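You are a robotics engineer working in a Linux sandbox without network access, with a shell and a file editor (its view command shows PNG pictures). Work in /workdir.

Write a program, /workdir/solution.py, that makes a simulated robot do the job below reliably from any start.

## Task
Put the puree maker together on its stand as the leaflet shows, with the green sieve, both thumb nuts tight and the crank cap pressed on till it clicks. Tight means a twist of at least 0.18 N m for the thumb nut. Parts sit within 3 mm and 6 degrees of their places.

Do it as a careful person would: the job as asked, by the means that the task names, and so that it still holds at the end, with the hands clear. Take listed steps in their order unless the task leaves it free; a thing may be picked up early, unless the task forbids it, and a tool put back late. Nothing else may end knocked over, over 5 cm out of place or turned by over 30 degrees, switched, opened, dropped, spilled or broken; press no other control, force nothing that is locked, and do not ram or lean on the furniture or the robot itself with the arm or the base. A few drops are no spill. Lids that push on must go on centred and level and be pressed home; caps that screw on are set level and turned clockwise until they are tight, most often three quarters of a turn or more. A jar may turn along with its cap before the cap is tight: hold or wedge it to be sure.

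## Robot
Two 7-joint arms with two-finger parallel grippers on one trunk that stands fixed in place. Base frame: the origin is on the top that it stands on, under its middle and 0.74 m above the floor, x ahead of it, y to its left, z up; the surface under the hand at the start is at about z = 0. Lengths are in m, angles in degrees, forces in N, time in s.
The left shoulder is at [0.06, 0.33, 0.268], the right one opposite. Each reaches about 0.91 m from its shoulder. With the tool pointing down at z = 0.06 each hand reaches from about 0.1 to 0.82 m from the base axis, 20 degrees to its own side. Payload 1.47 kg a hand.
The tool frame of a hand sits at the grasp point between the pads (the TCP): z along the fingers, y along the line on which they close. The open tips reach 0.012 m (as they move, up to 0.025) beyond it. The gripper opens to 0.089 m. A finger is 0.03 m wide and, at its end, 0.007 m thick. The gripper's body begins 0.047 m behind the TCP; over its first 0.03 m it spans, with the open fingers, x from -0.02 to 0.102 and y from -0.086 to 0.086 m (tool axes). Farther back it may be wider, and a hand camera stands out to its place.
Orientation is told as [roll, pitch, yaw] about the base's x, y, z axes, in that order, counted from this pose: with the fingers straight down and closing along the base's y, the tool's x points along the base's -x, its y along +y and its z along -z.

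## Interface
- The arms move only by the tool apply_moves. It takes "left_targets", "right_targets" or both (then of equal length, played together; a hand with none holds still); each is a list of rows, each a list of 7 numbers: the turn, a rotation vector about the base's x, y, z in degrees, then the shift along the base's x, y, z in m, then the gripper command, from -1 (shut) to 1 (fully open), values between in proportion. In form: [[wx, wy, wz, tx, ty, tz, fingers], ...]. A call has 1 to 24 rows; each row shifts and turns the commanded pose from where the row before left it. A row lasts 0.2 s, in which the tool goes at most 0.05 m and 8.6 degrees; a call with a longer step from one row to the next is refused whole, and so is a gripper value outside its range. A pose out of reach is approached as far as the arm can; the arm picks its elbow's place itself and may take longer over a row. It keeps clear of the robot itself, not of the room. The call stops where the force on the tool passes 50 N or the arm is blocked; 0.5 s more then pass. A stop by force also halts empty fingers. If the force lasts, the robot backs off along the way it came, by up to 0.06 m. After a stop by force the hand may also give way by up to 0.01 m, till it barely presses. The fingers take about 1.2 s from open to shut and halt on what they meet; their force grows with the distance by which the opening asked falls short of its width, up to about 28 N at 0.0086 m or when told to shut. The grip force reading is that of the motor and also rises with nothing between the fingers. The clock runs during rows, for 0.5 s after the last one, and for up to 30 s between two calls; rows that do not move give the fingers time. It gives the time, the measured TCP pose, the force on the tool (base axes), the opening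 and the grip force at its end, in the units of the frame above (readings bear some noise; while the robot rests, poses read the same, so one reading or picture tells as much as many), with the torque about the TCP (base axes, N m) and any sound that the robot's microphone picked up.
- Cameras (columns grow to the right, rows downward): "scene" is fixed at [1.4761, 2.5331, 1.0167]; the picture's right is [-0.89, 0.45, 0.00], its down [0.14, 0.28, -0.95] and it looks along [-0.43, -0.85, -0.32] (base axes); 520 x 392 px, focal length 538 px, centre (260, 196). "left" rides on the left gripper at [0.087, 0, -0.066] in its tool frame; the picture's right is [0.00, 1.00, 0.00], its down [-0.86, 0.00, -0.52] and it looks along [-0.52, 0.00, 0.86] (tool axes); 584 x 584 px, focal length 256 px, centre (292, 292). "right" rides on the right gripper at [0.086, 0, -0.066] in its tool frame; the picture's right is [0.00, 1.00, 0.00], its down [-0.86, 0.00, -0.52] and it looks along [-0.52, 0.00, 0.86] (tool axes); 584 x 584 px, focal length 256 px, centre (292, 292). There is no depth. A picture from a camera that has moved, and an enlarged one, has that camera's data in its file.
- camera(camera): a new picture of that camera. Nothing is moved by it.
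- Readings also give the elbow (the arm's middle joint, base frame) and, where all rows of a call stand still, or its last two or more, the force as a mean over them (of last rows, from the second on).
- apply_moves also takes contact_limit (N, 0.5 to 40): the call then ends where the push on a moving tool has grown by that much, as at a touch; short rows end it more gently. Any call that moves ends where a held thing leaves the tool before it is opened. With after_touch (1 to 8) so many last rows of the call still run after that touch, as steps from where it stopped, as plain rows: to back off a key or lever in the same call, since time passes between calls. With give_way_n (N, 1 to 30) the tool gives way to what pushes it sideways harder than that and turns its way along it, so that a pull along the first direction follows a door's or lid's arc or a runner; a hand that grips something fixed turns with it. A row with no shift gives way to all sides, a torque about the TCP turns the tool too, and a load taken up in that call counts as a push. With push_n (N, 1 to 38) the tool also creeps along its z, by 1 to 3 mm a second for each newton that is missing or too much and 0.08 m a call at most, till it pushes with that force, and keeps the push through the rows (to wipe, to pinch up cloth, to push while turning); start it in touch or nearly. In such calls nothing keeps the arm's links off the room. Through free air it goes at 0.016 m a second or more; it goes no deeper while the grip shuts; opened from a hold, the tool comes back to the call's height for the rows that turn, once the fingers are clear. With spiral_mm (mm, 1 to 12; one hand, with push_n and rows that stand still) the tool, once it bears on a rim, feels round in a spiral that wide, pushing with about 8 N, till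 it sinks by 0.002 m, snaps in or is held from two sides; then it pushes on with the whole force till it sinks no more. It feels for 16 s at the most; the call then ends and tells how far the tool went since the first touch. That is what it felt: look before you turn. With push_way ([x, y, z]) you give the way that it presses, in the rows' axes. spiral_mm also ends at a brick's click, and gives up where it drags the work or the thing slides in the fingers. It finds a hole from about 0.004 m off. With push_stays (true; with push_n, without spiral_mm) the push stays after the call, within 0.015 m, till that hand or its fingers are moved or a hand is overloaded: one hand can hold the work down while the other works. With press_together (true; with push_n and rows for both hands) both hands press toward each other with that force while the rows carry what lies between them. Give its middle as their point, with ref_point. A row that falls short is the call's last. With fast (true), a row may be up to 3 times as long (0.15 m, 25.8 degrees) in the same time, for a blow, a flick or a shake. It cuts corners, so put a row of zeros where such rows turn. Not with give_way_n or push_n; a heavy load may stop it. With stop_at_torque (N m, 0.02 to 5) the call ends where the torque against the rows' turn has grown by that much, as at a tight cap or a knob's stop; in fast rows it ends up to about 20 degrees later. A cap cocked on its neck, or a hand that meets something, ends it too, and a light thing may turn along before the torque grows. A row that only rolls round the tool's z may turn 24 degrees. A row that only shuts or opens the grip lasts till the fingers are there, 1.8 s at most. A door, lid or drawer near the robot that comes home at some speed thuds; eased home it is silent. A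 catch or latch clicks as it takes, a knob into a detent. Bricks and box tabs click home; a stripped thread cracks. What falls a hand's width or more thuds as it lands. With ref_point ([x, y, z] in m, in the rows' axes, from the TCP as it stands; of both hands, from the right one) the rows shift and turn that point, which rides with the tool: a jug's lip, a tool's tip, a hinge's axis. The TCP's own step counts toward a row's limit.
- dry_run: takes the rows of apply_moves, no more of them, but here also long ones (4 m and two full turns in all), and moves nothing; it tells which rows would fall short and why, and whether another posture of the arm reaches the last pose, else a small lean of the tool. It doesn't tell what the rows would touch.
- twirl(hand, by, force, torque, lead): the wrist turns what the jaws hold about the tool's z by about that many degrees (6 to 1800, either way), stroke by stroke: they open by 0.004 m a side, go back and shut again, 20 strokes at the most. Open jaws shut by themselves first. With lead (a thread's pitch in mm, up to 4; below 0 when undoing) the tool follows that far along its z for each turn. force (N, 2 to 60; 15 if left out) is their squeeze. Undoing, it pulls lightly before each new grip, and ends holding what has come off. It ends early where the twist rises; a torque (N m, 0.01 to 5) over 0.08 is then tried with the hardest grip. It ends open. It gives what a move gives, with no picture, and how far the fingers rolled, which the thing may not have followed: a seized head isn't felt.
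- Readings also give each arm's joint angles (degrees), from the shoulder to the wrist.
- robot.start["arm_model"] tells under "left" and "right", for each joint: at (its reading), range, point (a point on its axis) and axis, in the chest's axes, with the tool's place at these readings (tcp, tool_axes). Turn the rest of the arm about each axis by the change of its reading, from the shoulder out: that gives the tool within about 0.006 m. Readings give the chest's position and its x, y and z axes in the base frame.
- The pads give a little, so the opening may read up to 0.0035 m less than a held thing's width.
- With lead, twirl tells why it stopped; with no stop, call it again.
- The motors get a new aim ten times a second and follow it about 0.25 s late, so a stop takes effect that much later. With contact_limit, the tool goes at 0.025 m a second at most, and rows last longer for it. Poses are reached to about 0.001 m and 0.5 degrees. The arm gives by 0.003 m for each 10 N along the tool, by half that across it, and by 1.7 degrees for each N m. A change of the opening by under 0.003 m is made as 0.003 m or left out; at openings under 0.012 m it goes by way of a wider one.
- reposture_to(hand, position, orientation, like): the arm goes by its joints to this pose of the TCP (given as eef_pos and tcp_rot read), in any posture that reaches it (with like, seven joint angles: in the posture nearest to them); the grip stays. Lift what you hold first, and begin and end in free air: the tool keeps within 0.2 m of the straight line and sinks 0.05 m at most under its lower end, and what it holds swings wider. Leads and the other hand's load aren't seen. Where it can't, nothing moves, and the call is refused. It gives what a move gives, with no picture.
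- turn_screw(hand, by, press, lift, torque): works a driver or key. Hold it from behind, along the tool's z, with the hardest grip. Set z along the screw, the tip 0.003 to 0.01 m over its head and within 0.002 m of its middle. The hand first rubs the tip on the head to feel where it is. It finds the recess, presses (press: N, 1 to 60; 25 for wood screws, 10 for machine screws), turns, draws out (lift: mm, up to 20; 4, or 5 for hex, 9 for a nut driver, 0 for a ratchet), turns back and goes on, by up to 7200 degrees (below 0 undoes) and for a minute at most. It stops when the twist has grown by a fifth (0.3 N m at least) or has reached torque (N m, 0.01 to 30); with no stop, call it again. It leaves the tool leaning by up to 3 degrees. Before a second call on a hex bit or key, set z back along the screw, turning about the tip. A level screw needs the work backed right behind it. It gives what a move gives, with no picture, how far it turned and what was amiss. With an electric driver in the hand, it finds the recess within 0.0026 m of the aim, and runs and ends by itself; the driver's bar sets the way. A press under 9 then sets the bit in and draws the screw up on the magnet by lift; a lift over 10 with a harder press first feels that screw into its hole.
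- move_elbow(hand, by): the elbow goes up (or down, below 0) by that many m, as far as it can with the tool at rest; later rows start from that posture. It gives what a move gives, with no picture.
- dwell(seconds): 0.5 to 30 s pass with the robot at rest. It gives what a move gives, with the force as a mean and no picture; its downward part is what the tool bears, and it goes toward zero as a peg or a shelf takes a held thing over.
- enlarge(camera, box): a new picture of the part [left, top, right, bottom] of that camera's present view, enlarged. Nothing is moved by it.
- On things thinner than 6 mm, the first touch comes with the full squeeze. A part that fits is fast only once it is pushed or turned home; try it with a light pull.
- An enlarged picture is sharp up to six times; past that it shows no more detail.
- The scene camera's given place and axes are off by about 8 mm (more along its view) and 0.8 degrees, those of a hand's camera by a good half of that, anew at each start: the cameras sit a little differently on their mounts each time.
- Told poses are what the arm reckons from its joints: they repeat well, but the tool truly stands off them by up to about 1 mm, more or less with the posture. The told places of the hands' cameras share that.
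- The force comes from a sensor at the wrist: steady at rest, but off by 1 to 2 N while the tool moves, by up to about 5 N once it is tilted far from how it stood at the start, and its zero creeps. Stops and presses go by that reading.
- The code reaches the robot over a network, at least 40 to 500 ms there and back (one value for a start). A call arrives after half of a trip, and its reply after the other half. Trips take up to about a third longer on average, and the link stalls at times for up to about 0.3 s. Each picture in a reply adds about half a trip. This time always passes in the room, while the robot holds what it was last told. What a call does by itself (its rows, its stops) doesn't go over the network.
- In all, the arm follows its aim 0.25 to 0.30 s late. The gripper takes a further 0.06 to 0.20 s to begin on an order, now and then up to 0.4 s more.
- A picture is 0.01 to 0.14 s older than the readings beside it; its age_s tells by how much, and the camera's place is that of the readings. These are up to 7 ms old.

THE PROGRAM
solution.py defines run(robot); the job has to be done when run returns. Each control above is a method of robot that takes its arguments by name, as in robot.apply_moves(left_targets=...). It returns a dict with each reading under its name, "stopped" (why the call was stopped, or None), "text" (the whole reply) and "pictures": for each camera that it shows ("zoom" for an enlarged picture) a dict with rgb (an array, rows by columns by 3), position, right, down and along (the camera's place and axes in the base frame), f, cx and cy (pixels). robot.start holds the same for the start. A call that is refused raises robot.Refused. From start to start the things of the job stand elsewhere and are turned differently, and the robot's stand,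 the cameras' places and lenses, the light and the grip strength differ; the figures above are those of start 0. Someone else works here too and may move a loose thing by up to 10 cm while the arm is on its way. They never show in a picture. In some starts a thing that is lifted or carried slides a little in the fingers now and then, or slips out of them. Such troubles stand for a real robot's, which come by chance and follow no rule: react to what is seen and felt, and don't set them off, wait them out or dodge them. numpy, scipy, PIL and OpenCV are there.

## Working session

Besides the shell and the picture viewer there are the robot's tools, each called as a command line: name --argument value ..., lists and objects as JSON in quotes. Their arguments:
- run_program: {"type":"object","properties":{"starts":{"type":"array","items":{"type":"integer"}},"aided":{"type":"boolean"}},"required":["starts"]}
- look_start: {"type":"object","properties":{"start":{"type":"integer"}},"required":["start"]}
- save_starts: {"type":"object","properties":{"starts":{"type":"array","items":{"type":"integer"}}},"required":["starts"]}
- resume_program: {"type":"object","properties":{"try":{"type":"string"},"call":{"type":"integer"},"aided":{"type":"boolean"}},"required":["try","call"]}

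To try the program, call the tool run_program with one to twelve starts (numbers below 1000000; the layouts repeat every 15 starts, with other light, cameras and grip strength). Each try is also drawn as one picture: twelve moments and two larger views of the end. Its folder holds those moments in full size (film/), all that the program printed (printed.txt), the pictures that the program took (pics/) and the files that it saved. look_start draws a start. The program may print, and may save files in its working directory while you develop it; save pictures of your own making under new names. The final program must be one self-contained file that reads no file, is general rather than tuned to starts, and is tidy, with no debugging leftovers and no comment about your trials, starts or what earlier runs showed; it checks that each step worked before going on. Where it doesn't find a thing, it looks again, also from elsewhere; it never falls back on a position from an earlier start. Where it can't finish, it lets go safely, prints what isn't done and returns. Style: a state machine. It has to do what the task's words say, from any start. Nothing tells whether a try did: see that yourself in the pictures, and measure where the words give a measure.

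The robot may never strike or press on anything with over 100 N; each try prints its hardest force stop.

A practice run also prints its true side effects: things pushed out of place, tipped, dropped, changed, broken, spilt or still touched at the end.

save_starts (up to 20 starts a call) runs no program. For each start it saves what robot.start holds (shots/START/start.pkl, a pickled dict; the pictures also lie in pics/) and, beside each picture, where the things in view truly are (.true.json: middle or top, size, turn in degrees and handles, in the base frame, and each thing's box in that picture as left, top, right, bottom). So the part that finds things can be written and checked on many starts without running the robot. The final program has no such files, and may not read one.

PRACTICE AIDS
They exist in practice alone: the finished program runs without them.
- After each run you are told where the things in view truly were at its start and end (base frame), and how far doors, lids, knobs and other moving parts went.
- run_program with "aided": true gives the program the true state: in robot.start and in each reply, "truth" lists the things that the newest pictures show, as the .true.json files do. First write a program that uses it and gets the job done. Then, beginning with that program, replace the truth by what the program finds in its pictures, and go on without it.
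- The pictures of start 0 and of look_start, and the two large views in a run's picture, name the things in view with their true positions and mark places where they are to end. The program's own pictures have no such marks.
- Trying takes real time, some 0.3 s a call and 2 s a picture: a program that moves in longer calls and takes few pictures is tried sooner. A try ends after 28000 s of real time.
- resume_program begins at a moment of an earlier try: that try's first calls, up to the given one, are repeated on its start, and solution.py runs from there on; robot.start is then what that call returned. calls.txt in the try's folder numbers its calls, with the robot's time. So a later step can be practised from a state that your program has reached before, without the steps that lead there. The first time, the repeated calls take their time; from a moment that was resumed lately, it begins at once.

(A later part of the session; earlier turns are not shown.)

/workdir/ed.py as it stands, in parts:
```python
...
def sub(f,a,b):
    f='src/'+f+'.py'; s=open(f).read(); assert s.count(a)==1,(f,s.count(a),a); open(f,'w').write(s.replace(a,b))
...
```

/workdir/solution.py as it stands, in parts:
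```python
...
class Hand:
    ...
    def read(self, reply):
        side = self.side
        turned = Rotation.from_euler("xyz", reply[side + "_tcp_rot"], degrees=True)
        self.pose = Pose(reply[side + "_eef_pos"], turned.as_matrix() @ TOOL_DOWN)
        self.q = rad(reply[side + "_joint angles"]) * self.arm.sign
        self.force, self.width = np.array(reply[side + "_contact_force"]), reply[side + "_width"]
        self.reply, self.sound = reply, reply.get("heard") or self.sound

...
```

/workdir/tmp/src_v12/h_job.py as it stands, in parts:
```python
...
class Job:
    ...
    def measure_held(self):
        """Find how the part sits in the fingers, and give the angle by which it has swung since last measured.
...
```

```bash
cd /workdir && sed -n 930,1440p solution.py
```

```text
class Hand:
    """One arm with its gripper and camera, its latest readings and sound, and the postures that did not work out."""

    def __init__(self, robot, side, team):
        self.robot, self.side, self.team = robot, side, team
        self.arm = Arm(robot.start["arm_model"][side], robot.start["chest position"])
        self.mount, self.gain, self.stand = Pose(), np.ones(3, np.float32), None
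        self.shunned, self.sound = [], None
        self.read(robot.start)
        self.grip = min(1.0, 2 * self.width / FULL_OPENING - 1)
        self.first_picture = robot.start["pictures"][side]
        self.lens = self.pose.inverse() @ told_pose(self.first_picture)

    def read(self, reply):
        side = self.side
        turned = Rotation.from_euler("xyz", reply[side + "_tcp_rot"], degrees=True)
        self.pose = Pose(reply[side + "_eef_pos"], turned.as_matrix() @ TOOL_DOWN)
        self.q = rad(reply[side + "_joint angles"]) * self.arm.sign
        self.force, self.width = np.array(reply[side + "_contact_force"]), reply[side + "_width"]
        self.reply, self.sound = reply, reply.get("heard") or self.sound

    def call(self, control, **arguments):
        """Run a control of the robot; True unless it was stopped."""
        self.read(getattr(self.robot, control)(**arguments))
        return not self.reply["stopped"]

    def rows(self, path, step):
        rows, here = [], self.pose
        for goal in path:
            shift, spin = goal.p - here.p, deg(rotvec(goal.R @ here.R.T))
            count = int(max(1, np.ceil(norm(shift) / step), np.ceil(norm(spin) / 8)))
            rows += [np.r_[spin / count, shift / count, self.grip].tolist()] * count
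            here = goal
        return rows

    def play(self, rows, **options):
        return all(self.call("apply_moves", **{self.side + "_targets": rows[i:i + 24]}, **options)
                   for i in range(0, len(rows), 24))

    def move(self, *path, step=0.04, **options):
        """Follow a path of poses; True if the hand got to its end."""
        return self.play(self.rows(path, step), **options) and self.near(path[-1], 0.004, 2.5)

    def stay(self, count=1, **options):
        return self.play([[0, 0, 0, 0, 0, 0, self.grip]] * count, **options)

    def can_follow(self, *path):
        rows = [[*deg(rotvec(b.R @ a.R.T)).tolist(), *(b.p - a.p).tolist(), self.grip]
                for a, b in zip((self.pose, *path), path)]
        try:
            return "fall short" not in self.robot.dry_run(**{self.side + "_targets": rows})["text"]
        except self.robot.Refused:
            return False

    def touch(self, goal, gently=False):
        """Go slowly toward a pose; True if something was met on the way."""
        step, force = (0.002, 3) if gently else (0.04, 5)
        return not self.play(self.rows([goal], step), contact_limit=force)

    def near(self, goal, distance, angle):
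        return norm(goal.p - self.pose.p) < distance and norm(rotvec(goal.R @ self.pose.R.T)) < rad(angle)

    def set_opening(self, width):
        self.grip = float(np.clip(2 * width / FULL_OPENING - 1, -1, 1))
        self.stay()

    def reposture(self, q):
        """Go by the joints to a posture, by way of upright ones if the hand would dip; False if that fails.

        The arm may not take a posture exactly as asked, so the way is chosen anew at every stop.
        """
        def upright(q):
            return np.array([q[0], 0, q[2], rad(85), 0, rad(95), q[6]])

        def lowest(vias):
            stops = [self.q, *vias, q]
            return min(level, *(self.arm.lowest(np.linspace(a, b, 25)) for a, b in zip(stops, stops[1:])))

        level = min(CEILING, self.arm.lowest(np.array([self.q, q])))
        for _ in range(5):
            vias = max([], [upright(q)], [upright(self.q)], [upright(self.q), upright(q)], key=lowest)
            if lowest(vias) < level - 0.015 or not self.swing_to([*vias, q][0]):
                return False
            if not vias:
                return True
        return False

    def swing_to(self, q):
        """Turn the joints evenly to a posture, in legs that keep the tool near a straight line."""
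        track = self.arm.forward(np.linspace(self.q, q, 25))[2]
        legs = int(np.ceil(np.sqrt(norm(track - np.linspace(track[0], track[-1], 25)).max() / 0.1)))
        for via in np.linspace(self.q, q, legs + 1)[1:]:
            path = [self.arm.tool(joints) for joints in np.linspace(self.q, via, 9)[1:]]
            try:
                done = self.call("reposture_to", hand=self.side, position=path[-1].p.tolist(),
                                 orientation=path[-1].orientation.tolist(), like=deg(via * self.arm.sign).tolist())
            except self.robot.Refused:
                done = self.can_follow(*path) and self.move(*path)
            if not done:
                return False
        return True

    def balance(self, views):
        """Set the camera's colour gain by the wood of the table."""
        table = np.stack(np.meshgrid(np.arange(0.1, 0.5, 0.01), np.arange(-0.4, 0.4, 0.01), 0), -1).reshape(1, -1, 3)
        rgb = np.concatenate([view.sample(view.raw, view.project(table))[0] for view in views])
        self.gain = WOOD / np.median(rgb[(rgb[:, 0] > 1.08 * rgb[:, 1]) & (rgb[:, 1] > 1.08 * rgb[:, 2])], 0)

    def frame(self, points, margin):
        """The square part of the camera's picture that shows the points."""
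        picture = self.first_picture
        local = (self.pose @ self.lens @ self.mount).inverse()(points)
        scale, size = picture["f"] / np.maximum(local[:, 2:], 0.02), len(picture["rgb"])
        pixels = (picture["cx"], picture["cy"]) + scale * local[:, :2]
        low, high = (pixels - scale * margin).min(0).clip(0, size), (pixels + scale * margin).max(0).clip(0, size)
        width = int(np.clip((high - low).max(), size / 6 + 1, size))
        left, top = np.clip((low + high - width) / 2, 0, size - width).astype(int).tolist()
        return [left, top, left + width, top + width]

    def look(self, points=None, margin=0.008):
        """A view of the hand's camera, enlarged on the points if some are given."""
        if points is None:
            picture = self.robot.camera(camera=self.side)["pictures"][self.side]
        else:
            picture = self.robot.enlarge(camera=self.side, box=self.frame(points, margin))["pictures"]["zoom"]
        self.pose = told_pose(picture) @ self.lens.inverse()
        return View(picture, self, np.concatenate([hand.arm.limbs(hand.q) for hand in self.team]))


# ---------------------------------------------------------------- planning

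ALOFT, HOVER, LIFT, BACK_OFF = 0.36, 0.09, 0.03, 0.06
HARD = 25  # A plan that costs more is a last resort.
ROUND = tuple(range(0, 360, 15))
LIKENESS = (1, 1, 1, 1, 1, 1, 0.3)  # How much each joint counts when postures are compared.
BULK = np.array([[(0.03, -0.016, 0), (0.103, 0.016, -0.053)],
                 [(-0.056, -0.045, 0), (0.0, 0.045, -0.078)],
                 [(-0.05, -0.055, 0), (0.05, 0.055, -0.15)]])


@dataclass
class Grasp:
    """The tool's pose in a part's frame, the width that the fingers read there, and a cost.

    A rough grasp is taken without measuring, and only serves to lay the part down again.
    """
    tool: Pose
    width: float
    cost: float
    rough: bool = False

    @property
    def opening(self):
        return min(self.width + 0.018, FULL_OPENING)


def rim_grasps(radius, z, slope, ways, leans=(0,)):
    """Grasps on a sloping wall, with the fingertips at that radius and height."""
    wall = Pose((radius, 0, z), turn(1, rad(slope)))
    return [Grasp(Pose(R=turn(2, rad(way))) @ wall @ Pose(R=turn(0, rad(lean)))
                  @ tool_at(tip_depth(0.005) * UP, rad(side)), 0.005, abs(lean) / 10)
            for way in ways for side in (90, -90) for lean in leans]


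def pinch_grasps(width, z, yaws, offsets=(0,), leans=(0,)):
    """Grasps from above with the fingertips at height z, leaning about the closing line."""
    return [Grasp(Pose((x, 0, z + 0.015 * abs(np.sin(rad(lean)))), turn(2, rad(yaw)) @ turn(1, rad(lean)))
                  @ tool_at(tip_depth(width) * UP, 0), width, abs(lean) / 10)
            for yaw in yaws for x in offsets for lean in leans]


def fallen_grasps(rest, waist):
    """Grasps that close along the line about which a part has tipped over, the pads just clear of the table.

    They lean so that they still reach down when the part is turned back.
    """
    x, z, width = waist
    grip = rest.pose((x, 0, z))
    for lean, yaw in rad([(30, 180), (45, 180), (60, 0)]):
        aside = min(0, (grip[2] - 0.0015 - 0.005 * np.cos(lean)) / np.sin(lean) - 0.015)
        if aside > -0.017:
            tool = Pose(grip, turn(1, lean)) @ tool_at((aside, 0, tip_depth(width) - 0.005), yaw)
            yield Grasp(rest.pose.inverse() @ tool, width, 0, rough=True)


def any_grasps(thing):
    """Grasps from all sides on any narrow bit of a part, however it lies."""
    skin, tip = thing.skin, tip_depth(0.02) * UP
    middle = Pose((skin.min(0) + skin.max(0)) * (0.5, 0.5, 0) + max(0, skin[:, 2].min() - PLATE_TOP) * UP)
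    for z in np.arange(0.002, skin[:, 2].max() - middle.p[2] - 0.006, PLATE_TOP / 2):
        for grasp in pinch_grasps(0.02, z, ROUND, np.arange(-0.042, 0.043, 0.007), range(-60, 31, 15)):
            tool = middle @ grasp.tool
            x, y, depth = (tool.inverse()(skin) - tip).T
            between, beside = y[(abs(x) < 0.011) & (depth < -0.005)], y[(abs(x) < 0.02) & (depth < 0.003)]
            bite = len(between) / len(skin)
            if bite > 0.07 and np.ptp(beside) < min(np.ptp(between) + 0.004, 0.034):
                tool, width = tool @ Pose((0, (beside.min() + beside.max()) / 2, 0)), np.ptp(beside)
                if clearance(tool, width + 0.018, skin) > 0.004:
                    yield Grasp(thing.pose.inverse() @ tool, width, grasp.cost + 6 * ramp(bite, 0.2, 0.07), rough=True)


@dataclass
class Step:
    """How one part is taken and where it belongs.

    x, z and yaws (degrees) give its place on the stand.  It can first touch at the height `entry`
    above that place, and slides down by itself to the height `rest`.
    The spare grasps only serve to take it out of a tight spot; a step without yaws does only that.
    If it has fallen over it is taken by its waist (x, z and width) and turned back by so many degrees at a time;
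    where there is no room for that, it is first moved, maybe by one of the grasps on its foot.
    """
    name: str
    x: float
    z: float
    yaws: tuple
    entry: float
    rest: float
    grasps: list
    spare: list
    waist: tuple
    back: float = 90
    foot: list = field(default_factory=list)

    def places(self, stand):
        return [stand @ Pose.level(self.x, 0, self.z, yaw) for yaw in rad(self.yaws)]


LEANS = (-24, -13, 13, 24)
ANY_LEAN = (0, *LEANS)
FLATS = np.arange(16) * 22.5
BETWEEN_EARS, BESIDE_EARS = (75, 90, 105, 255, 270, 285), (45, 60, 120, 135, 225, 240, 300, 315)
STEPS = [
    Step("bowl", 0, 0.012, ROUND, 0.008, 0,
         rim_grasps(0.0458, 0.034, 9, ROUND), rim_grasps(0.0458, 0.034, 9, ROUND, (-18, 18)), (0, 0.006, 0.076), 125),
    Step("hopper", 0, 0.0675, (0, 180), 0.032, 0,
         rim_grasps(0.053, 0.0345, 29, BETWEEN_EARS), rim_grasps(0.053, 0.0345, 29, BESIDE_EARS),
         (-POST, 0.047, 0.026), 120, rim_grasps(0.0385, 0.012, 180, ROUND)),
    Step("green sieve", 0, 0.0705, ROUND, 0.014, 0,
         pinch_grasps(0.013, 0.005, ROUND, leans=ANY_LEAN), [], (0, 0, 0.082), 105),
    Step("paddle", 0, 0.0735, (0, 120, 240), 0.016, 0,
         pinch_grasps(0.011, 0.036, ROUND, leans=ANY_LEAN), [], (0, 0.058, 0.011)),
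    Step("bridge bar", 0, 0.1175, (0, 180), 0.045, 0,
         pinch_grasps(0.016, 0.0015, (0, 180), (-0.031, 0.031)),
         pinch_grasps(0.016, 0.0015, (0, 180), (-0.031, 0.031), LEANS)
         + pinch_grasps(0.016, 0.0015, (0, 180), (-0.055, 0.055), ANY_LEAN), (-0.037, 0.0035, 0.016), 120),
    *(Step(which + " thumb nut", x, 0.1255, ROUND, 0.018, 0.0075,
           pinch_grasps(0.0275, 0.004, FLATS), pinch_grasps(0.0275, 0.004, FLATS, leans=LEANS), (0, 0.009, 0.0275))
      for which, x in zip(("first", "second"), ENDS)),
    Step("crank", 0, 0.1375, (-60,), 0.025, 0,
         pinch_grasps(0.0245, 0.002, (0, 180)),
         pinch_grasps(0.0245, 0.002, (0, 180), leans=LEANS) + pinch_grasps(0.02, 0.018, ROUND, (0.052,), ANY_LEAN),
         (0.052, 0.031, 0.02)),
    Step("crank cap", 0, 0.1495, ROUND, 0.013, 0.005,
         pinch_grasps(0.023, 0.004, ROUND), pinch_grasps(0.023, 0.004, ROUND, leans=LEANS), (0, 0.009, 0.023))]


def hand_boxes(width):
    """The hand and all that lies behind it, as boxes in the tool frame."""
    boxes = np.concatenate([gripper_boxes(width), BULK])
    boxes[:, 0, 2] = -0.3
    return boxes


def clearance(tool, width, points):
    """The least distance from the hand to points it could touch."""
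    boxes = hand_boxes(width)
    lowest = tool(boxes[0, 1] * (CUBE * (2, 2, 0) - (1, 1, -1)))[:, 2].min()
    points = points[(points[:, 2] > lowest - 0.001) & (norm(points[:, :2] - tool.p[:2]) < 0.25)]
    local = tool.inverse()(points).T
    x, y, z = (np.maximum(0, np.maximum(low[:, None] - along, along - high[:, None]))
               for along, low, high in zip(local, boxes[:, 0].T, boxes[:, 1].T))
    return np.sqrt((x * x + y * y + z * z).min(initial=0.01))


def crowding(tool, width, points):
    """A cost for little room round the hand, infinite where it would not fit."""
    room = clearance(tool, width, points)
    return np.inf if room < 0.003 else 16 * max(0, 1 - room / 0.018) ** 3


def hidden(thing, eye, points):
    """The share of a thing that others, given by points on them, hide from an eye."""
    targets = thing.cloud[::len(thing.cloud) // 10, None]
    points = points[(points[:, 2] > 0.03) & (norm(points[:, :2] - thing.middle[:2]) < 0.15)]
    offsets, rays = points - targets, unit(eye - targets)
    along = (offsets * rays).sum(2, keepdims=True).clip(0.01)
    return np.mean((norm(offsets - along * rays) < 0.006).any(1))


def posture_for(hand, pose, like=None):
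    """The best joint angles for a pose and their cost; near the given ones, if any."""
    arm = hand.arm
    q = arm.postures(pose)
    q = q[abs(q[:, 4]) < rad(100)]
    if not len(q):
        return None, np.inf
    elbow, wrist = arm.forward(q)[:2]
    cost = arm.strain(q) + 30 * np.maximum(0, 0.33 - elbow[:, 2])
    limbs = np.r_[np.linspace(elbow, wrist, 6), np.linspace(wrist, pose((0, 0, -0.25)), 3)][..., :2]
    for column, radius in (((0, 0), 0.08), (arm.shoulder[:2] * (1, -1), 0.13)):
        cost += 10 * np.maximum(0, 1 - (norm(limbs - column).min(0) - radius) / 0.05) ** 2
    wrist_line = pose(np.linspace(-0.06, -0.3, 9)[:, None] * UP)
    cost += 10 * ramp(norm(wrist_line - arm.shoulder * (1, -1, 1)).min(), 0.195, 0.17) ** 2
    if like is not None:
        cost += (np.maximum(0, abs(q - like) - rad([15, 60, 15, 70, 30, 60, 20])) ** 2).sum(1) * 4
    return q[cost.argmin()], cost.min()


def aloft(hand, pose):
    """A pose high above the given one, drawn in or out to where the arm is at ease."""
    out = (pose.p - hand.arm.shoulder) * (1, 1, 0)
    return pose.shifted(unit(out) * min(0, 0.6 - norm(out))).at_height(ALOFT)


def backed(tool, distance):
    return tool.shifted(-distance * tool.R[:, 2])


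@dataclass
class Plan:
    """A hand, its grasp, the part's goal (aside, or on the stand), and the postures on the way."""
    cost: float
    hand: Hand
    grasp: Grasp
    goal: Pose
    aside: bool
    pick: np.ndarray
    place: np.ndarray
    stage: np.ndarray = None


class Planner:
    """Finds the best way to bring a part to its place, or else a step nearer to it."""

    def __init__(self, step, scene, hands):
        self.step, self.scene, self.hands, self.thing = step, scene, hands, scene[step.name]
        self.points, self.known = scene.obstacles(but=self.thing), {}
        self.tree = cKDTree(self.points)

    def best(self):
        """The best plan, or None; the more roundabout kinds are only tried where there is no easy one."""
        step, skin = self.step, self.thing.skin
        if self.thing.askew:
            grasps = [replace(grasp, rough=True) for grasp in step.grasps + step.spare]
            direct = [*self.settings_aside(grasps), *(self.rightings() if self.thing.rest.tip > 70 else ())]
            easy, roundabout = 12 if skin[:, 2].min() > 2 * PLATE_TOP else HARD, self.shiftings()
        elif np.mean(skin[:, 2] < self.scene.floor(skin) - 0.003) > 0.07 and (plan := self.first_of(self.shiftings())):
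            return plan  # It lies half on the stand's plate.
        elif self.thing.rest.tip:
            direct, easy, roundabout = list(self.rightings()), 7, self.shiftings()
        else:
            direct = [plan for hand in self.hands for plan in self.plans(
                hand, step.grasps, [(place, 0) for place in step.places(hand.stand)], False)]
            easy, roundabout = 7, self.settings_aside(step.grasps + step.spare)
        return self.first_of(plan for plan in direct if plan.cost < easy) or self.first_of(chain(direct, roundabout))

    def first_of(self, plans):
        """The cheapest of the plans whose grasp can be reached from high above."""
        for plan in sorted(plans, key=lambda plan: plan.cost):
            hover = backed(self.thing.pose @ plan.grasp.tool, HOVER)
            stage = aloft(plan.hand, hover)
            plan.stage, cost = posture_for(plan.hand, stage, plan.pick)
            if cost < 20 and all(clearance(hover.toward(stage, share), plan.grasp.opening, self.points) > 0.003
                                 for share in np.linspace(0, 1, 8)):
                return plan
        return None

    def fouls(self, tool, grasp):
        """Whether the hand would sink into the floor, or close on another thing as well."""
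        corners = tool(np.concatenate([low + CUBE * (high - low) for low, high in hand_boxes(grasp.opening)]))
        return (corners[:, 2] < self.scene.floor(corners) - 0.001).any() or clearance(tool, 0, self.points) < 0.001

    def rate(self, hand, part, grasp, rise):
        """The posture for a grasp on the part in some pose, and its cost."""
        tool = part @ grasp.tool
        key = (hand.side, *np.round(tool.p, 3), *np.round(tool.R, 2).ravel())
            room = np.inf if grasp.rough and self.fouls(tool, grasp) else crowding(tool, grasp.opening, self.points)
            q, cost = posture_for(hand, tool) if room < np.inf else (None, np.inf)
            if q is not None:
                cost += room + posture_for(hand, backed(tool, HOVER).shifted(rise * UP), q)[1] / 2
                cost += sum(5 * ramp(deg(abs(q - other) * LIKENESS).max(), 40, 10) for other in hand.shunned)
                if grasp.rough:
                    forearm = hand.arm.limbs(q)[13:-3]
                    gap = (self.tree.query(forearm[:, :3])[0] - forearm[:, 3]).min()
                    cost += 10 * ramp(gap, 0.07, 0.045) if gap > 0.045 else np.inf
            self.known[key] = q, cost

    def picks(self, hand, grasps):
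        for grasp in grasps:
            q, cost = self.rate(hand, self.thing.pose, grasp, 0.08)
            if cost < np.inf:
                eye = backed(self.thing.pose @ grasp.tool, HOVER)(hand.lens.p)
                yield cost + grasp.cost + 12 * hidden(self.thing, eye, self.points), q, grasp

    def plans(self, hand, grasps, goals, aside=True):
        """Plans with the best of the grasps, for goals given with the cost of what is left to do from there."""
        for pick_cost, pick, grasp in sorted(self.picks(hand, grasps), key=lambda item: item[0])[:8 if aside else 40]:
            for goal, cost in goals:
                place, place_cost = self.rate(hand, goal, grasp, 0)
                if cost + place_cost < np.inf:
                    cost += pick_cost + place_cost + 0.15 * abs(place - pick).sum()
                    yield Plan(cost, hand, grasp, goal, aside, pick, place)

    def settings_aside(self, grasps):
        """Plans that stand the part in the open."""
        spots = [(spot, 5) for spot in self.scene.free_spots(self.thing, 6)]
        for hand in self.hands:
            yield from self.plans(hand, grasps, spots)

    def open_ground(self, back):
        """Free places for the part, turned back by so many degrees, and the cost of righting it from there."""
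        rest, waist = self.thing.rest, self.step.waist
        after = self.thing.shape.rest(rest.tip - back, rest.roll)
        then = list(product(self.hands, fallen_grasps(after, waist))) if after.tip > 70 else ()
        goals = [spot @ after.pose for spot in self.scene.free_spots(self.thing, 12)]
        return [(goal, min((6 + self.rate(hand, goal, grasp, 0.08)[1] for hand, grasp in then), default=0)
                 + 6 * (after.tip == 180)) for goal in goals]

    def rightings(self):
        """Plans that turn a fallen part back, onto its side or so far that it drops upright."""
        rest, goals = self.thing.rest, self.open_ground(self.step.back)
        rolls = self.thing.shape.twins if rest.tip == 180 else [Pose()]
        for hand, grasp, roll in product(self.hands, fallen_grasps(rest, self.step.waist), rolls):
            if not self.thing.askew or clearance(self.thing.pose @ grasp.tool, grasp.opening, self.thing.skin) > 0.002:
                drops = [(goal.shifted(0.015 * UP) @ roll.inverse(), cost) for goal, cost in goals]
                yield from self.plans(hand, [replace(grasp, tool=roll @ grasp.tool)], drops)

    def shiftings(self):
        """Plans that take the part anyhow and lay it in the open as it lies."""
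        grasps = [*any_grasps(self.thing), *(replace(grasp, rough=True) for grasp in self.step.foot)]
        goals = self.open_ground(0)
        for hand in self.hands:
            yield from self.plans(hand, grasps, goals)


def early_steps(scene, hands):
    """Steps that set aside the parts which, even if a little nearer to the stand, would get hard to take."""
    def cost(step, scene):
        plan = Planner(step, scene, hands).best()
        return plan.cost if plan else 100

    later, steps = copy(scene), []
    later.things = [copy(thing) for thing in scene.things]
    for step in STEPS:
        aside, thing = replace(step, yaws=()), later[step.name]
        if thing.pose:
            thing.pose = thing.pose.shifted(0.008 * unit(scene.stand.pose.p - thing.pose.p))
            if (delayed := cost(step, later)) > 9 and cost(aside, scene) < delayed - 1.5:
                steps.append(aside)
        thing.pose = step.places(scene.stand.pose)[0]
    return steps


def carry_paths(plan, start, end, held, shape, points):
    """Ways for the tool from above start to above end that keep hand and part clear, low ones first.

    A thumb nut has no business above the open hopper, so it goes round that if it can.
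    """
    shares, levels = np.linspace(0, 1, 49), np.arange(LIFT, 0.33, 0.02)
    _, _, swept, frames = plan.hand.arm.forward(plan.pick + shares[:, None] * (plan.place - plan.pick))
    swing = np.unwrap([Pose(R=frame @ frames[0].T).yaw for frame in frames])[-1]
    swing += wrap(Pose(R=end.R @ start.R.T).yaw - swing)
    line = start.p + shares[:, None] * (end.p - start.p)
    bow = swept - swept[0] - shares[:, None] * (swept[-1] - swept[0])
    tracks = [(line + bow, 0), (line, 0)]
    if shape is NUT:
        across = np.sin(np.pi * shares)[:, None] * unit(np.cross(UP, end.p - start.p))
        tracks += [(line + side * across, abs(side) / 2) for side in (-0.04, 0.04, -0.08, 0.08, -0.12, 0.12)]
        tracks = [(track, cost + np.mean(norm((track - plan.hand.stand.p)[:, :2]) < 0.074)) for track, cost in tracks]
    under = start.p[2] - (start @ held).p[2]
    trees = [cKDTree(points[points[:, 2] > level - 0.02, :2]) for level in levels]

    def least_height(tool):
        margin = min(0.02, *(0.008 + 0.3 * norm((tool.p - other.p)[:2]) for other in (start, end)))
        part = (tool @ held)(shape.cloud)[:, :2]
        return next((z for z, tree in zip(levels + under, trees) if tree.query(part)[0].min() > margin
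                     and clearance(tool.at_height(z), plan.grasp.width, points) > margin), ALOFT)

    ways = []
    for (track, cost), turns in product(tracks, (shares, ramp(shares, 0.4, 1), ramp(shares, 0, 0.6))):
        tools = [Pose(p, turn(2, swing * share) @ start.R) for p, share in zip(track, turns)]
        need = np.array([least_height(tool) for tool in tools])
        need[[0, -1]] = np.maximum(need[[0, -1]], (start.p[2], end.p[2]))
        need = np.array([need[max(i - 4, 0):i + 5].max() for i in range(0, len(tools), 4)])
        heights = np.minimum(np.maximum.accumulate(need), np.maximum.accumulate(need[::-1])[::-1])
        ways.append((round(cost + heights.mean() + heights.max(), 2), heights, tools[::4]))
    for floor, (_, heights, tools) in product((0, 0.14, 0.24), sorted(ways, key=lambda way: way[0])):
        yield [tool.at_height(max(z, floor)) for tool, z in zip(tools, heights)]


def viewpoints(thing, scene, hands):
    """Hands and postures for a slanting look at a thing from up to three sides."""
    points, choices = scene.obstacles(but=thing), []
    for hand, way, spin in product(hands, rad(ROUND[::2]), rad([0, -40, 40])):
        tool = tool_at((*thing.middle[:2] - 0.14 * np.array([np.cos(way), np.sin(way)]), ALOFT), way + spin)
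        q, cost = posture_for(hand, tool)
        if cost < 10:
            choices.append((cost + abs(spin) + 30 * hidden(thing, tool(hand.lens.p), points), way, hand, q))
    choices.sort(key=lambda choice: choice[0])
    chosen = []
    for apart, (cost, way, hand, q) in product(rad([80, 50]), choices):
        if len(chosen) < 3 and cost < choices[0][0] + 12 and all(abs(wrap(way - other[0])) > apart for other in chosen):
            chosen.append((way, hand, q))
    return sorted(((hand, q) for _, hand, q in chosen), key=lambda choice: choice[0].side)


# ---------------------------------------------------------------- the job
```

```bash
cd /workdir && sed -n 1440,1940p solution.py
```

```text
IN_HAND = (0.0007, 0.0005, 0.0004, 0.006, 0.012, 0.008, 0.03)
SLID = (0.0008, 0.0005, 0.0015, 0.008, 0.03, 0.01, 0.03)
ON_STAND = (0.002, 0.002, 0.001, 0.01, 0.01, 0.05)
FINE = (0.004, 0.002, 0.001, 0.0005)
LEAST_QUALITY = {PADDLE: 0.3, BAR: 0.4}  # On the stand, other parts hide or match many of their edges.
RIM_HELD, PLAY = (BOWL, HOPPER), 3  # These sit so many times less exactly in the fingers, and swing easily.
LOOKOUTS = np.array(list(product((0.2, 0.45), (-0.45, -0.15, 0.15, 0.45), (0,))))
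NUT_TORQUE, THREAD_PITCH_MM, CAP_FORCE = 0.3, 1.25, 30
MOST_TRIES = 30


class Trouble(Exception):
    """A step cannot be finished."""


class Job:
    """The state machine: each state is a method that returns the next one, or None at the end."""

    def __init__(self, robot):
        self.robot, self.hands = robot, []
        self.hands += [Hand(robot, side, self.hands) for side in SIDES]
        self.scene = Scene([hand.arm.shoulder[:2] for hand in self.hands])
        self.todo = list(STEPS)
        self.hand = self.hands[1]
        self.views, self.set_aside = [], []
        self.plan = self.held = None
        self.tries = self.doubts = 0

    def run(self):
        state = self.survey
        try:
            while state:
                state = state()
        except (Trouble, self.robot.Refused) as trouble:
            print(trouble)
            if self.held:
                self.let_go()
        self.park(self.hand)
        missing = [step.name for step in self.todo if step.yaws]
        print("Not done: " + ", ".join(missing) + "." if missing else "The puree maker is assembled.")

    @property
    def step(self):
        return self.todo[0]

    @property
    def thing(self):
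        return self.scene[self.step.name]

    def count_try(self, what):
        self.tries += 1
        if self.tries > MOST_TRIES:
            raise Trouble(f"Too many tries at the {what}.")

    # Getting about

    def rise(self, hand):
        """Bring a hand high above the table, sideways too if the other arm is in the way."""
        shifts = np.concatenate([[0 * UP], *(disc(radius, 0.0, sides=8) for radius in (0.05, 0.1))])
        for _ in range(2):
            if hand.pose.p[2] < ALOFT - 0.01:
                goals = [aloft(hand, hand.pose).shifted(shift) for shift in shifts]
                hand.move(next(filter(hand.can_follow, goals), goals[0]))

    def park(self, hand):
        self.rise(hand)
        return hand.reposture(PARKED[hand.side])

    def travel(self, hand, q):
        """Bring a hand to a posture high above the table, with the other one out of the way."""
        if self.hand is not hand:
            self.park(self.hand)
        self.hand = hand
        self.rise(hand)
        return hand.reposture(q) or self.park(hand) and hand.reposture(q)

    def look_round(self, spot, ways=(0, np.pi), distance=0.0):
        """Views of a spot from above, the camera looking in each of the ways in turn."""
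        for way in ways:
            tool = tool_at(spot, way).shifted(-distance * turn(2, way)[:, 0]).at_height(ALOFT)
            q, _, hand = min(((*posture_for(hand, tool), hand) for hand in self.hands),
                             key=lambda choice: choice[1] + (choice[2] is not self.hand))
            if q is not None and self.travel(hand, q):
                yield hand.look()

    def let_go(self):
        """Lower a held part till it bears on something, open the fingers and draw back."""
        if self.held:
            lowest = (self.hand.pose @ self.held)(self.thing.shape.corners)[:, 2].min()
            self.hand.touch(self.hand.pose.shifted(-(lowest + 0.002) * UP))
        self.open_up()

    def open_up(self):
        self.held = None
        self.hand.set_opening(self.plan.grasp.opening)
        self.hand.move(backed(self.hand.pose, HOVER if self.plan.grasp.rough else BACK_OFF))

    # Measuring

    @property
    def gripping(self):
        grasp, width = self.plan.grasp, self.hand.width
        return 0.0025 < width < grasp.width + 0.01 if grasp.rough else abs(width - grasp.width) < 0.003

    def caught(self):
        """Whether the held part is a nut that withstands a light pull, its thread having caught."""
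        hand = self.hand
        if self.thing.shape is not NUT:
            return False
        hand.move(hand.pose.shifted(0.004 * UP))
        pull = -hand.force[2]
        hand.move(hand.pose.shifted(-0.004 * UP))
        return pull > 4

    def measure(self, guess, *options):
        """The part's pose near a guess and the quality of that fit, from a close look."""
        shape = self.thing.shape
        return locate(shape, [self.hand.look(guess(shape.cloud))], guess, *options)

    def measure_held(self):
        """Find how the part sits in the fingers, and give the angle by which it has swung since last measured.

        It counts as slid only where that fits clearly better.
        """
        hand, shape = self.hand, self.thing.shape
        view = hand.look((hand.pose @ self.held)(shape.cloud))
        frame, pads = view.camera.inverse() @ hand.pose, Pose((0, 0, 0.015))
        down, play = unit(-hand.pose.R[2] * (1, 0, 1)), PLAY if shape in RIM_HELD else 1

        def attempt(spread, slide, swing, spin):
            def held(x):
                change = nudge(x[:6] + (*(slide * down), 0, swing, 0))
                return pads @ change @ pads.inverse() @ self.held @ spin @ Pose.level(0, 0, 0, x[6])

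            x, quality = fit(shape, [view], lambda x, _: frame @ held(x), play * np.array(spread), FINE)
            return quality - 4 * abs(slide + x[2]) - 0.2 * abs(swing + x[4]), held(x)

        found = [(0.35, self.held)] + [attempt(IN_HAND, 0, 0, spin) for spin in shape.spins]
        if max(score for score, _ in found) < 0.7:
            swings = rad([0, -7, 7, -14, 14] if shape in (BAR, CRANK, *RIM_HELD) else [0])
            starts = product(np.arange(0, 0.016, 0.003), swings, shape.spins)
            found += [(score - 0.12, held) for score, held in (attempt(SLID, *start) for start in starts)]
        score, held = max(found, key=lambda item: item[0])
        swung, self.held = norm(rotvec(held.R @ self.held.R.T)), held
        return swung

    # States: getting to know the table

    def survey(self):
        """Look over the table with both hands and find the stand and the leaflet."""
        scene, self.views = self.scene, []
        self.count_try("stand")
        for hand in self.hands:
            hand.grip = 1.0
            hand.move(hand.pose.at_height(0.42))
        for hand in self.hands:
            views = [hand.look() for way in (60, 5, -50)
                     if self.travel(hand, rad([way * SIDES[hand.side], -55, 0, 133, 0, 71, 0]))]
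            hand.balance(views)
            self.views += views
        more = chain.from_iterable(map(self.look_round, LOOKOUTS))
        while not scene.find_stand(self.views):
            self.views.append(next(more, None))
            if self.views[-1] is None:
                raise Trouble("The stand and its leaflet were not found.")
        return self.calibrate

    def calibrate(self):
        """Calibrate each camera on the stand, and then find the parts in the views of the survey."""
        scene, stand = self.scene, self.scene.stand
        for hand in self.hands[::-1]:
            out = stand.pose.p - hand.arm.shoulder
            poses = [tool_at(stand.pose.p + z * UP, np.arctan2(out[1], out[0]) + np.pi + rad(way))
                     for way, z in ((-120, 0.34), (-120, 0.3), (-40, 0.21), (40, 0.3), (120, 0.21))]
            q, _ = posture_for(hand, poses[0])
            if q is None or not self.travel(hand, q):
                return self.survey
            views = []
            for pose in poses[1:]:
                hand.move(pose)
                views.append(hand.look(stand.pose(STAND.cloud), 0.02))
            if not scene.calibrate(hand, views):
                return self.survey
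        scene.update(self.views)
        self.views.clear()
        self.todo[:0], self.tries = early_steps(scene, self.hands), 0
        return self.choose

    def search(self):
        """Look for the part anew: below the hand, then round the stand and all over the table, near places first."""
        thing, stand = self.thing, self.scene.stand.pose
        thing.pose = thing.rest = None
        self.rise(self.hand)
        self.scene.update([self.hand.look()])
        here, sides = self.hand.pose.p * (1, 1, 0), stand.yaw + rad([90, 180, 270, 0])
        rounds = [(norm(spot - here), spot, self.look_round(spot)) for spot in LOOKOUTS]
        rounds.append((norm(stand.p - here) - 0.1, stand.p, self.look_round(stand.p, sides, 0.1)))
        for _, spot, more in sorted(rounds, key=lambda item: item[0]):
            views = []
            while thing.pose is None and (view := next(more, None)):
                views.append(view)
                self.scene.update([view])
            if thing.pose is None and len(views) > 1:
                thing.pose = self.scene.search_askew(thing, views, spot, 0.15)
            if thing.pose:
                return self.examine
        raise Trouble(f"The {thing.name} was not found.")

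    def examine(self):
        """Look closely from several sides to tell how the part lies, or that it is something else."""
        thing = self.thing
        self.count_try(thing.name)
        views = [hand.look(thing.cloud, 0.035) for hand, q in viewpoints(thing, self.scene, self.hands)
                 if self.travel(hand, q)]
        if not views:
            raise Trouble(f"The {thing.name} lies out of reach.")
        if self.scene.identify(thing, views):
            return self.choose
        thing.false_spots.append(thing.cloud)
        return self.search

    # States: fetching a part

    def choose(self):
        """Plan how to take the part; where that is hard, set aside a neighbour or draw the part into the open."""
        self.count_try(self.step.name)
        if self.thing.pose is None:
            return self.search
        planner = Planner(self.step, self.scene, self.hands)
        self.plan = planner.best()
        if self.plan is None or self.plan.cost > HARD:
            if not self.step.yaws:
                return self.next_step
            if self.make_room():
                return self.choose
            self.plan = planner.first_of(planner.shiftings()) or self.plan
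        return self.approach if self.plan else self.search

    def make_room(self):
        """Put first a step that sets aside a neighbour of the part, each at most once; False if there is none."""
        def gap(step):
            other = self.scene[step.name]
            if other is self.thing or other.pose is None or other.mounted or other in self.set_aside:
                return np.inf
            return norm(other.cloud - self.thing.middle).min()

        for step in sorted(STEPS, key=gap):
            aside = replace(step, yaws=())
            if gap(step) < 0.1 and Planner(aside, self.scene, self.hands).best():
                self.set_aside.append(self.scene[step.name])
                self.todo.insert(0, aside)
                return True
        return False

    def approach(self):
        """Go to above the part and look whether it and its neighbours still lie as planned for."""
        plan, hand = self.plan, self.plan.hand
        if not (hand is self.hand and abs(hand.q - plan.stage).max() < rad(12) or self.travel(hand, plan.stage)):
            return self.shun(plan.pick)
        hand.set_opening(plan.grasp.opening)
        if plan.grasp.rough:
            return self.relay
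        moved = self.scene.update([hand.look()])
        return self.choose if moved else self.rehearse

    def shun(self, posture):
        """Try again, if possible in another way."""
        self.plan.hand.shunned.append(posture)
        return self.choose

    def route(self, start, held, lead=()):
        """A way for the held part to above its goal that the arm can follow, and leave again; else None."""
        hand, plan = self.hand, self.plan
        down = plan.goal @ held.inverse()
        end, out = down.shifted((self.entry + 0.012) * UP), backed(down, BACK_OFF)
        paths = carry_paths(plan, start, end, held, self.thing.shape, self.scene.obstacles(but=self.thing))
        return next((path for path in paths if hand.can_follow(*lead, *path, down, out, aloft(hand, out))), None)

    def rehearse(self):
        """Make sure that the arm can go the whole way before it takes the part."""
        plan = self.plan
        tool = self.thing.pose @ plan.grasp.tool
        lead = backed(tool, HOVER), tool, tool.shifted(LIFT * UP)
        if not self.hand.can_follow(*lead, tool.shifted(0.1 * UP)):
            return self.shun(plan.pick)
        return self.grasp if self.route(lead[-1], plan.grasp.tool.inverse(), lead) else self.shun(plan.place)

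    def descend(self, tool):
        """Go down round a part, feeling for anything in the way; True if the hand got there."""
        hand = self.hand
        touched = any(hand.touch(backed(tool, distance)) for distance in (0.01, 0.0))
        if touched and not self.plan.grasp.rough or not hand.near(tool, 0.004, 2):
            hand.shunned.append(self.plan.pick)
            return False
        return True

    def relay(self):
        """Take a part that lies badly, turn it high above the table, lay it down, and see how it lies then."""
        hand, plan = self.hand, self.plan
        tool, goal = self.thing.pose @ plan.grasp.tool, plan.goal @ plan.grasp.tool
        hover = backed(tool, HOVER)
        over, cost = posture_for(hand, aloft(hand, goal).shifted(0.04 * UP), plan.place)
        if cost > 20:
            return self.shun(plan.place)
        if not (hand.can_follow(hover, tool, hover, aloft(hand, hover)) and hand.move(hover)):
            return self.shun(plan.pick)
        if self.descend(tool):
            hand.set_opening(0)
        if self.gripping:
            self.held = plan.grasp.tool.inverse()
            points, out = self.scene.obstacles(but=self.thing), [tool.shifted(z * UP) for z in (0.01, 0.03, 0.06)]
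            if any(clearance(pose, hand.width, points) < 0.003 for pose in out) or not hand.can_follow(*out):
                out = [tool.shifted(0.005 * UP), hover]
            if not hand.move(*out, contact_limit=15):
                self.open_up()
                hand.shunned.append(plan.pick)
                return self.search
            self.rise(hand)
            if not self.gripping:
                hand.shunned.append(plan.pick)
                return self.lost
            for q, high, low in ((over, goal.shifted(0.1 * UP), goal.shifted(LIFT * UP)), (plan.stage, hover, tool)):
                if (self.travel(hand, q) and hand.can_follow(high, low, backed(low, HOVER))
                        and hand.move(high) and not hand.touch(low)):
                    break
                hand.shunned.append(plan.place)
        self.let_go()
        return self.search

    def grasp(self):
        """Measure the part from close by, go down round it and close the fingers."""
        hand, thing, plan = self.hand, self.thing, self.plan
        tool = thing.pose @ plan.grasp.tool
        if not hand.move(backed(tool, HOVER)):
            return self.shun(plan.pick)
        pose, quality = self.measure(thing.pose)
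        if quality < 0.4:
            self.doubts += 1
            return self.shun(plan.pick) if self.doubts % 2 else self.search
        thing.pose, tool = pose, pose @ plan.grasp.tool
        if self.descend(tool):
            found, quality = self.measure(pose, PLANAR, FINE)
            if quality > 0.35 and norm(found.p - pose.p) < 0.004:
                off_centre = tool.R[:, 1] * ((hand.pose.p - tool.p) @ tool.R[:, 1])
                self.held = hand.pose.inverse() @ pose.shifted(off_centre)
                hand.set_opening(0)
                if self.gripping:
                    return self.lift
        self.open_up()
        return self.choose

    def lift(self):
        """Lift the part and see that it has come along."""
        self.hand.move(self.hand.pose.shifted(LIFT * UP), step=0.02)
        return self.carry if self.gripping else self.lost

    def carry(self):
        """Bring the part to above its goal."""
        hand, plan = self.hand, self.plan
        self.measure_held()
        path = self.route(hand.pose, self.held)
        if path:
            hand.move(*path, step=0.03)
        if not self.gripping:
            return self.lost
        return self.seat if path and hand.near(path[-1], 0.01, 5) else self.put_back

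    def put_back(self):
        """Bring the part back to where it lay, to take it anew."""
        plan = self.plan
        if plan.goal is self.thing.pose:
            raise Trouble(f"The {self.step.name} cannot be brought back.")
        plan.hand.shunned.append(plan.place)
        self.plan = replace(plan, goal=self.thing.pose, aside=True, pick=self.hand.q, place=plan.pick)
        return self.carry

    def lost(self):
        """The part has left the fingers: feel for it at its place if it was right above that, else look for it."""
        hand, plan = self.hand, self.plan
        print(f"The {self.step.name} slipped out of the fingers.")
        self.held = None
        hand.set_opening(plan.grasp.opening)
        above = norm((hand.pose.p - (plan.goal @ plan.grasp.tool).p)[:2]) < 0.01
        return self.retake if above and not plan.aside else self.search

    def retake(self):
        """Draw out a part that lies loose at its place, to put it on afresh."""
        hand, plan = self.hand, self.plan
        self.count_try(self.step.name)
        tool = plan.goal.shifted(self.step.rest * UP) @ plan.grasp.tool
        if hand.move(backed(tool, BACK_OFF)):
            hand.touch(tool)
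            hand.set_opening(0)
        if not self.gripping:
            self.open_up()
            return self.search
        self.held = plan.grasp.tool.inverse()
        if self.caught():
            return self.tighten
        hand.move(hand.pose.shifted((self.entry + 0.012) * UP), step=0.01)
        return self.put_back if self.gripping else self.lost

    # States: putting it on

    @property
    def entry(self):
        return 0.004 if self.plan.aside else self.step.entry

    def seat(self):
        """Lower the part onto its place, feeling round for the way in where it bears too soon."""
        hand, plan, shape, top = self.hand, self.plan, self.thing.shape, self.hand.pose
        rest, gently = (0, False) if plan.aside else (self.step.rest, shape in RIM_HELD)
        for _ in range(3):
            self.measure_held()
            tool = plan.goal.shifted(rest * UP) @ self.held.inverse()
            hand.move(tool.shifted((self.entry - rest + 0.01) * UP), step=0.02)
            hand.sound = None
            if self.gripping:
                hand.touch(tool.shifted(-0.003 * UP), gently)
            if not self.gripping:
                return self.lost
            if plan.aside:
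                return self.release
            for _ in range(1 + gently):
                if hand.pose.p[2] - tool.p[2] > 0.002:
                    hand.stay(4, push_n=3 if gently else 10, spiral_mm=3, push_way=[0, 0, -1])
                    hand.touch(hand.pose.at_height(min(hand.pose.p[2], tool.p[2] - 0.003)), gently)
            down = hand.pose.p[2] - tool.p[2] < 0.003 or self.caught()
            if down and not (gently and self.measure_held() > rad(4)):
                return {NUT: self.tighten, CAP: self.press}.get(shape, self.release)
            hand.move(hand.pose.at_height(tool.p[2] + self.entry - rest), top, step=0.01)
        return self.put_back if self.gripping else self.lost

    def tighten(self):
        """Run the thumb nut down its stud until the twist is reached."""
        hand = self.hand
        self.held = None
        for _ in range(7):
            hand.call("twirl", hand=hand.side, by=1800, force=15, torque=NUT_TORQUE, lead=THREAD_PITCH_MM)
            if "rose to the torque" in (hand.reply["stopped"] or ""):
                return self.release
            if hand.width < 0.015:
                return self.lost
        self.open_up()
        raise Trouble(f"The {self.step.name} does not get tight.")

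    def press(self):
        """Press the cap on till it clicks."""
        hand = self.hand
        tool = self.plan.goal @ self.held.inverse()
        hand.stay(12, push_n=CAP_FORCE, push_way=[0, 0, -1])
        hand.move(hand.pose.shifted(0.0003 * max(hand.force[2], 0) * UP))
        if hand.sound:
            return self.release
        hand.move(hand.pose.at_height(tool.p[2] + self.entry + 0.012), step=0.01)
        self.count_try(self.step.name)
        return self.seat if self.gripping else self.lost

    def release(self):
        """Let go, draw back and check that the part sits where it should, from further sides if need be."""
        hand, plan, thing, shape = self.hand, self.plan, self.thing, self.thing.shape
        self.open_up()
        if plan.aside:
            found, quality = self.measure(plan.goal)
            thing.pose = found if quality > 0.4 else plan.goal
            return self.choose if self.step.yaws else self.next_step
        shape, play = (shape.only(shape.edges[:, 2] > 0.01), PLAY) if shape in RIM_HELD else (shape, 1)
        views = []
        for spin in rad([0, 70, -70]):
            pose = Pose(hand.pose.p, turn(2, spin) @ (plan.goal @ plan.grasp.tool).R)
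            if spin and not (hand.can_follow(pose) and hand.move(pose)):
                continue
            views.append(hand.look(plan.goal(shape.cloud)))
            found, quality = locate(shape, views, plan.goal, play * np.array(ON_STAND), FINE)
            if quality > LEAST_QUALITY.get(shape, 0.5) and norm(found.p - plan.goal.p) < 0.004 and found.tilt < rad(3):
                thing.pose, thing.mounted = plan.goal, True
                return self.next_step
        if thing.shape in (NUT, CAP):
            raise Trouble(f"The {self.step.name} is fast, but not seen in its place.")
        return self.retake

    def next_step(self):
        self.todo.pop(0)
        self.tries = self.doubts = 0
        for hand in self.hands:
            hand.shunned.clear()
        if not self.todo:
            return None
        return self.examine if self.thing.rest.tip else self.choose


def run(robot):
    Job(robot).run()
```

```bash
cd /workdir && awk 'length>120' solution.py | wc -l && python3 - <<'E'
import ast,re,collections
src=open('solution.py').read()
t=ast.parse(src)
names=collections.Counter(re.findall(r'[A-Za-z_]\w*',src))
for n in ast.walk(t):
    if isinstance(n,(ast.FunctionDef,ast.ClassDef)) and names[n.name]<2 and not n.name.startswith('__'): print('unused def',n.name)
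    if isinstance(n,ast.alias) and names[(n.asname or n.name)]<2: print('unused import',n.name)
for n in t.body:
    if isinstance(n,ast.Assign):
        for x in ast.walk(n):
            if isinstance(x,ast.Name) and isinstance(x.ctx,ast.Store) and names[x.id]<2: print('unused const',x.id)
for f in ast.walk(t):
    if isinstance(f,ast.FunctionDef):
        st={x.id for x in ast.walk(f) if isinstance(x,ast.Name) and isinstance(x.ctx,ast.Store)}|{a.arg for a in f.args.args}
        ld={x.id for x in ast.walk(f) if isinstance(x,ast.Name) and isinstance(x.ctx,ast.Load)}
        u=st-ld-{'_','self'}
        if u: print(f.name,u)
E
grep -n "note(\|truth\|open(" solution.py; cp solution.py tmp/clean_v12.py; md5sum solution.py
```

```text
0
carry {'plan'}
421b5c83e411072150d9a39186e8d977  solution.py
```

```bash
cd /workdir && python3 - <<'E'
from ed import *
sub('h_job','''        hand, plan = self.hand, self.plan
        self.measure_held()
        path = self.route''','''        hand = self.hand
        self.measure_held()
        path = self.route''')
E
grep -n "def carry" -A14 src/h_job.py; python3 build.py; python3 -W error -c "import solution"; cp solution.py tmp/clean_v12.py; rm -rf tmp/src_v12; cp -r src tmp/src_v12
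```

```text
374:    def carry(self):
375-        """Bring the part to above its goal."""
376-        hand = self.hand
377-        self.measure_held()
378-        path = self.route(hand.pose, self.held)
379-        if path:
380-            hand.move(*path, step=0.03)
381-        note("  carried", path and hand.near(path[-1], 0.004, 2.5), path and (path[0] @ self.held).p[2], deg(hand.q - plan.place).round().astype(int))
382-        if not self.gripping:
383-            return self.lost
384-        return self.seat if path and hand.near(path[-1], 0.01, 5) else self.put_back
385-
386-    def put_back(self):
387-        """Bring the part back to where it lay, to take it anew."""
388-        plan = self.plan
```

```bash
cd /workdir && sed -i '381s/plan\.place/self.plan.place/' src/h_job.py && sed -n 381p src/h_job.py && python3 build.py && cmp solution.py tmp/clean_v12.py && rm -rf tmp/src_v12 && cp -r src tmp/src_v12
```

```text
        note("  carried", path and hand.near(path[-1], 0.004, 2.5), path and (path[0] @ self.held).p[2], deg(hand.q - self.plan.place).round().astype(int))
```

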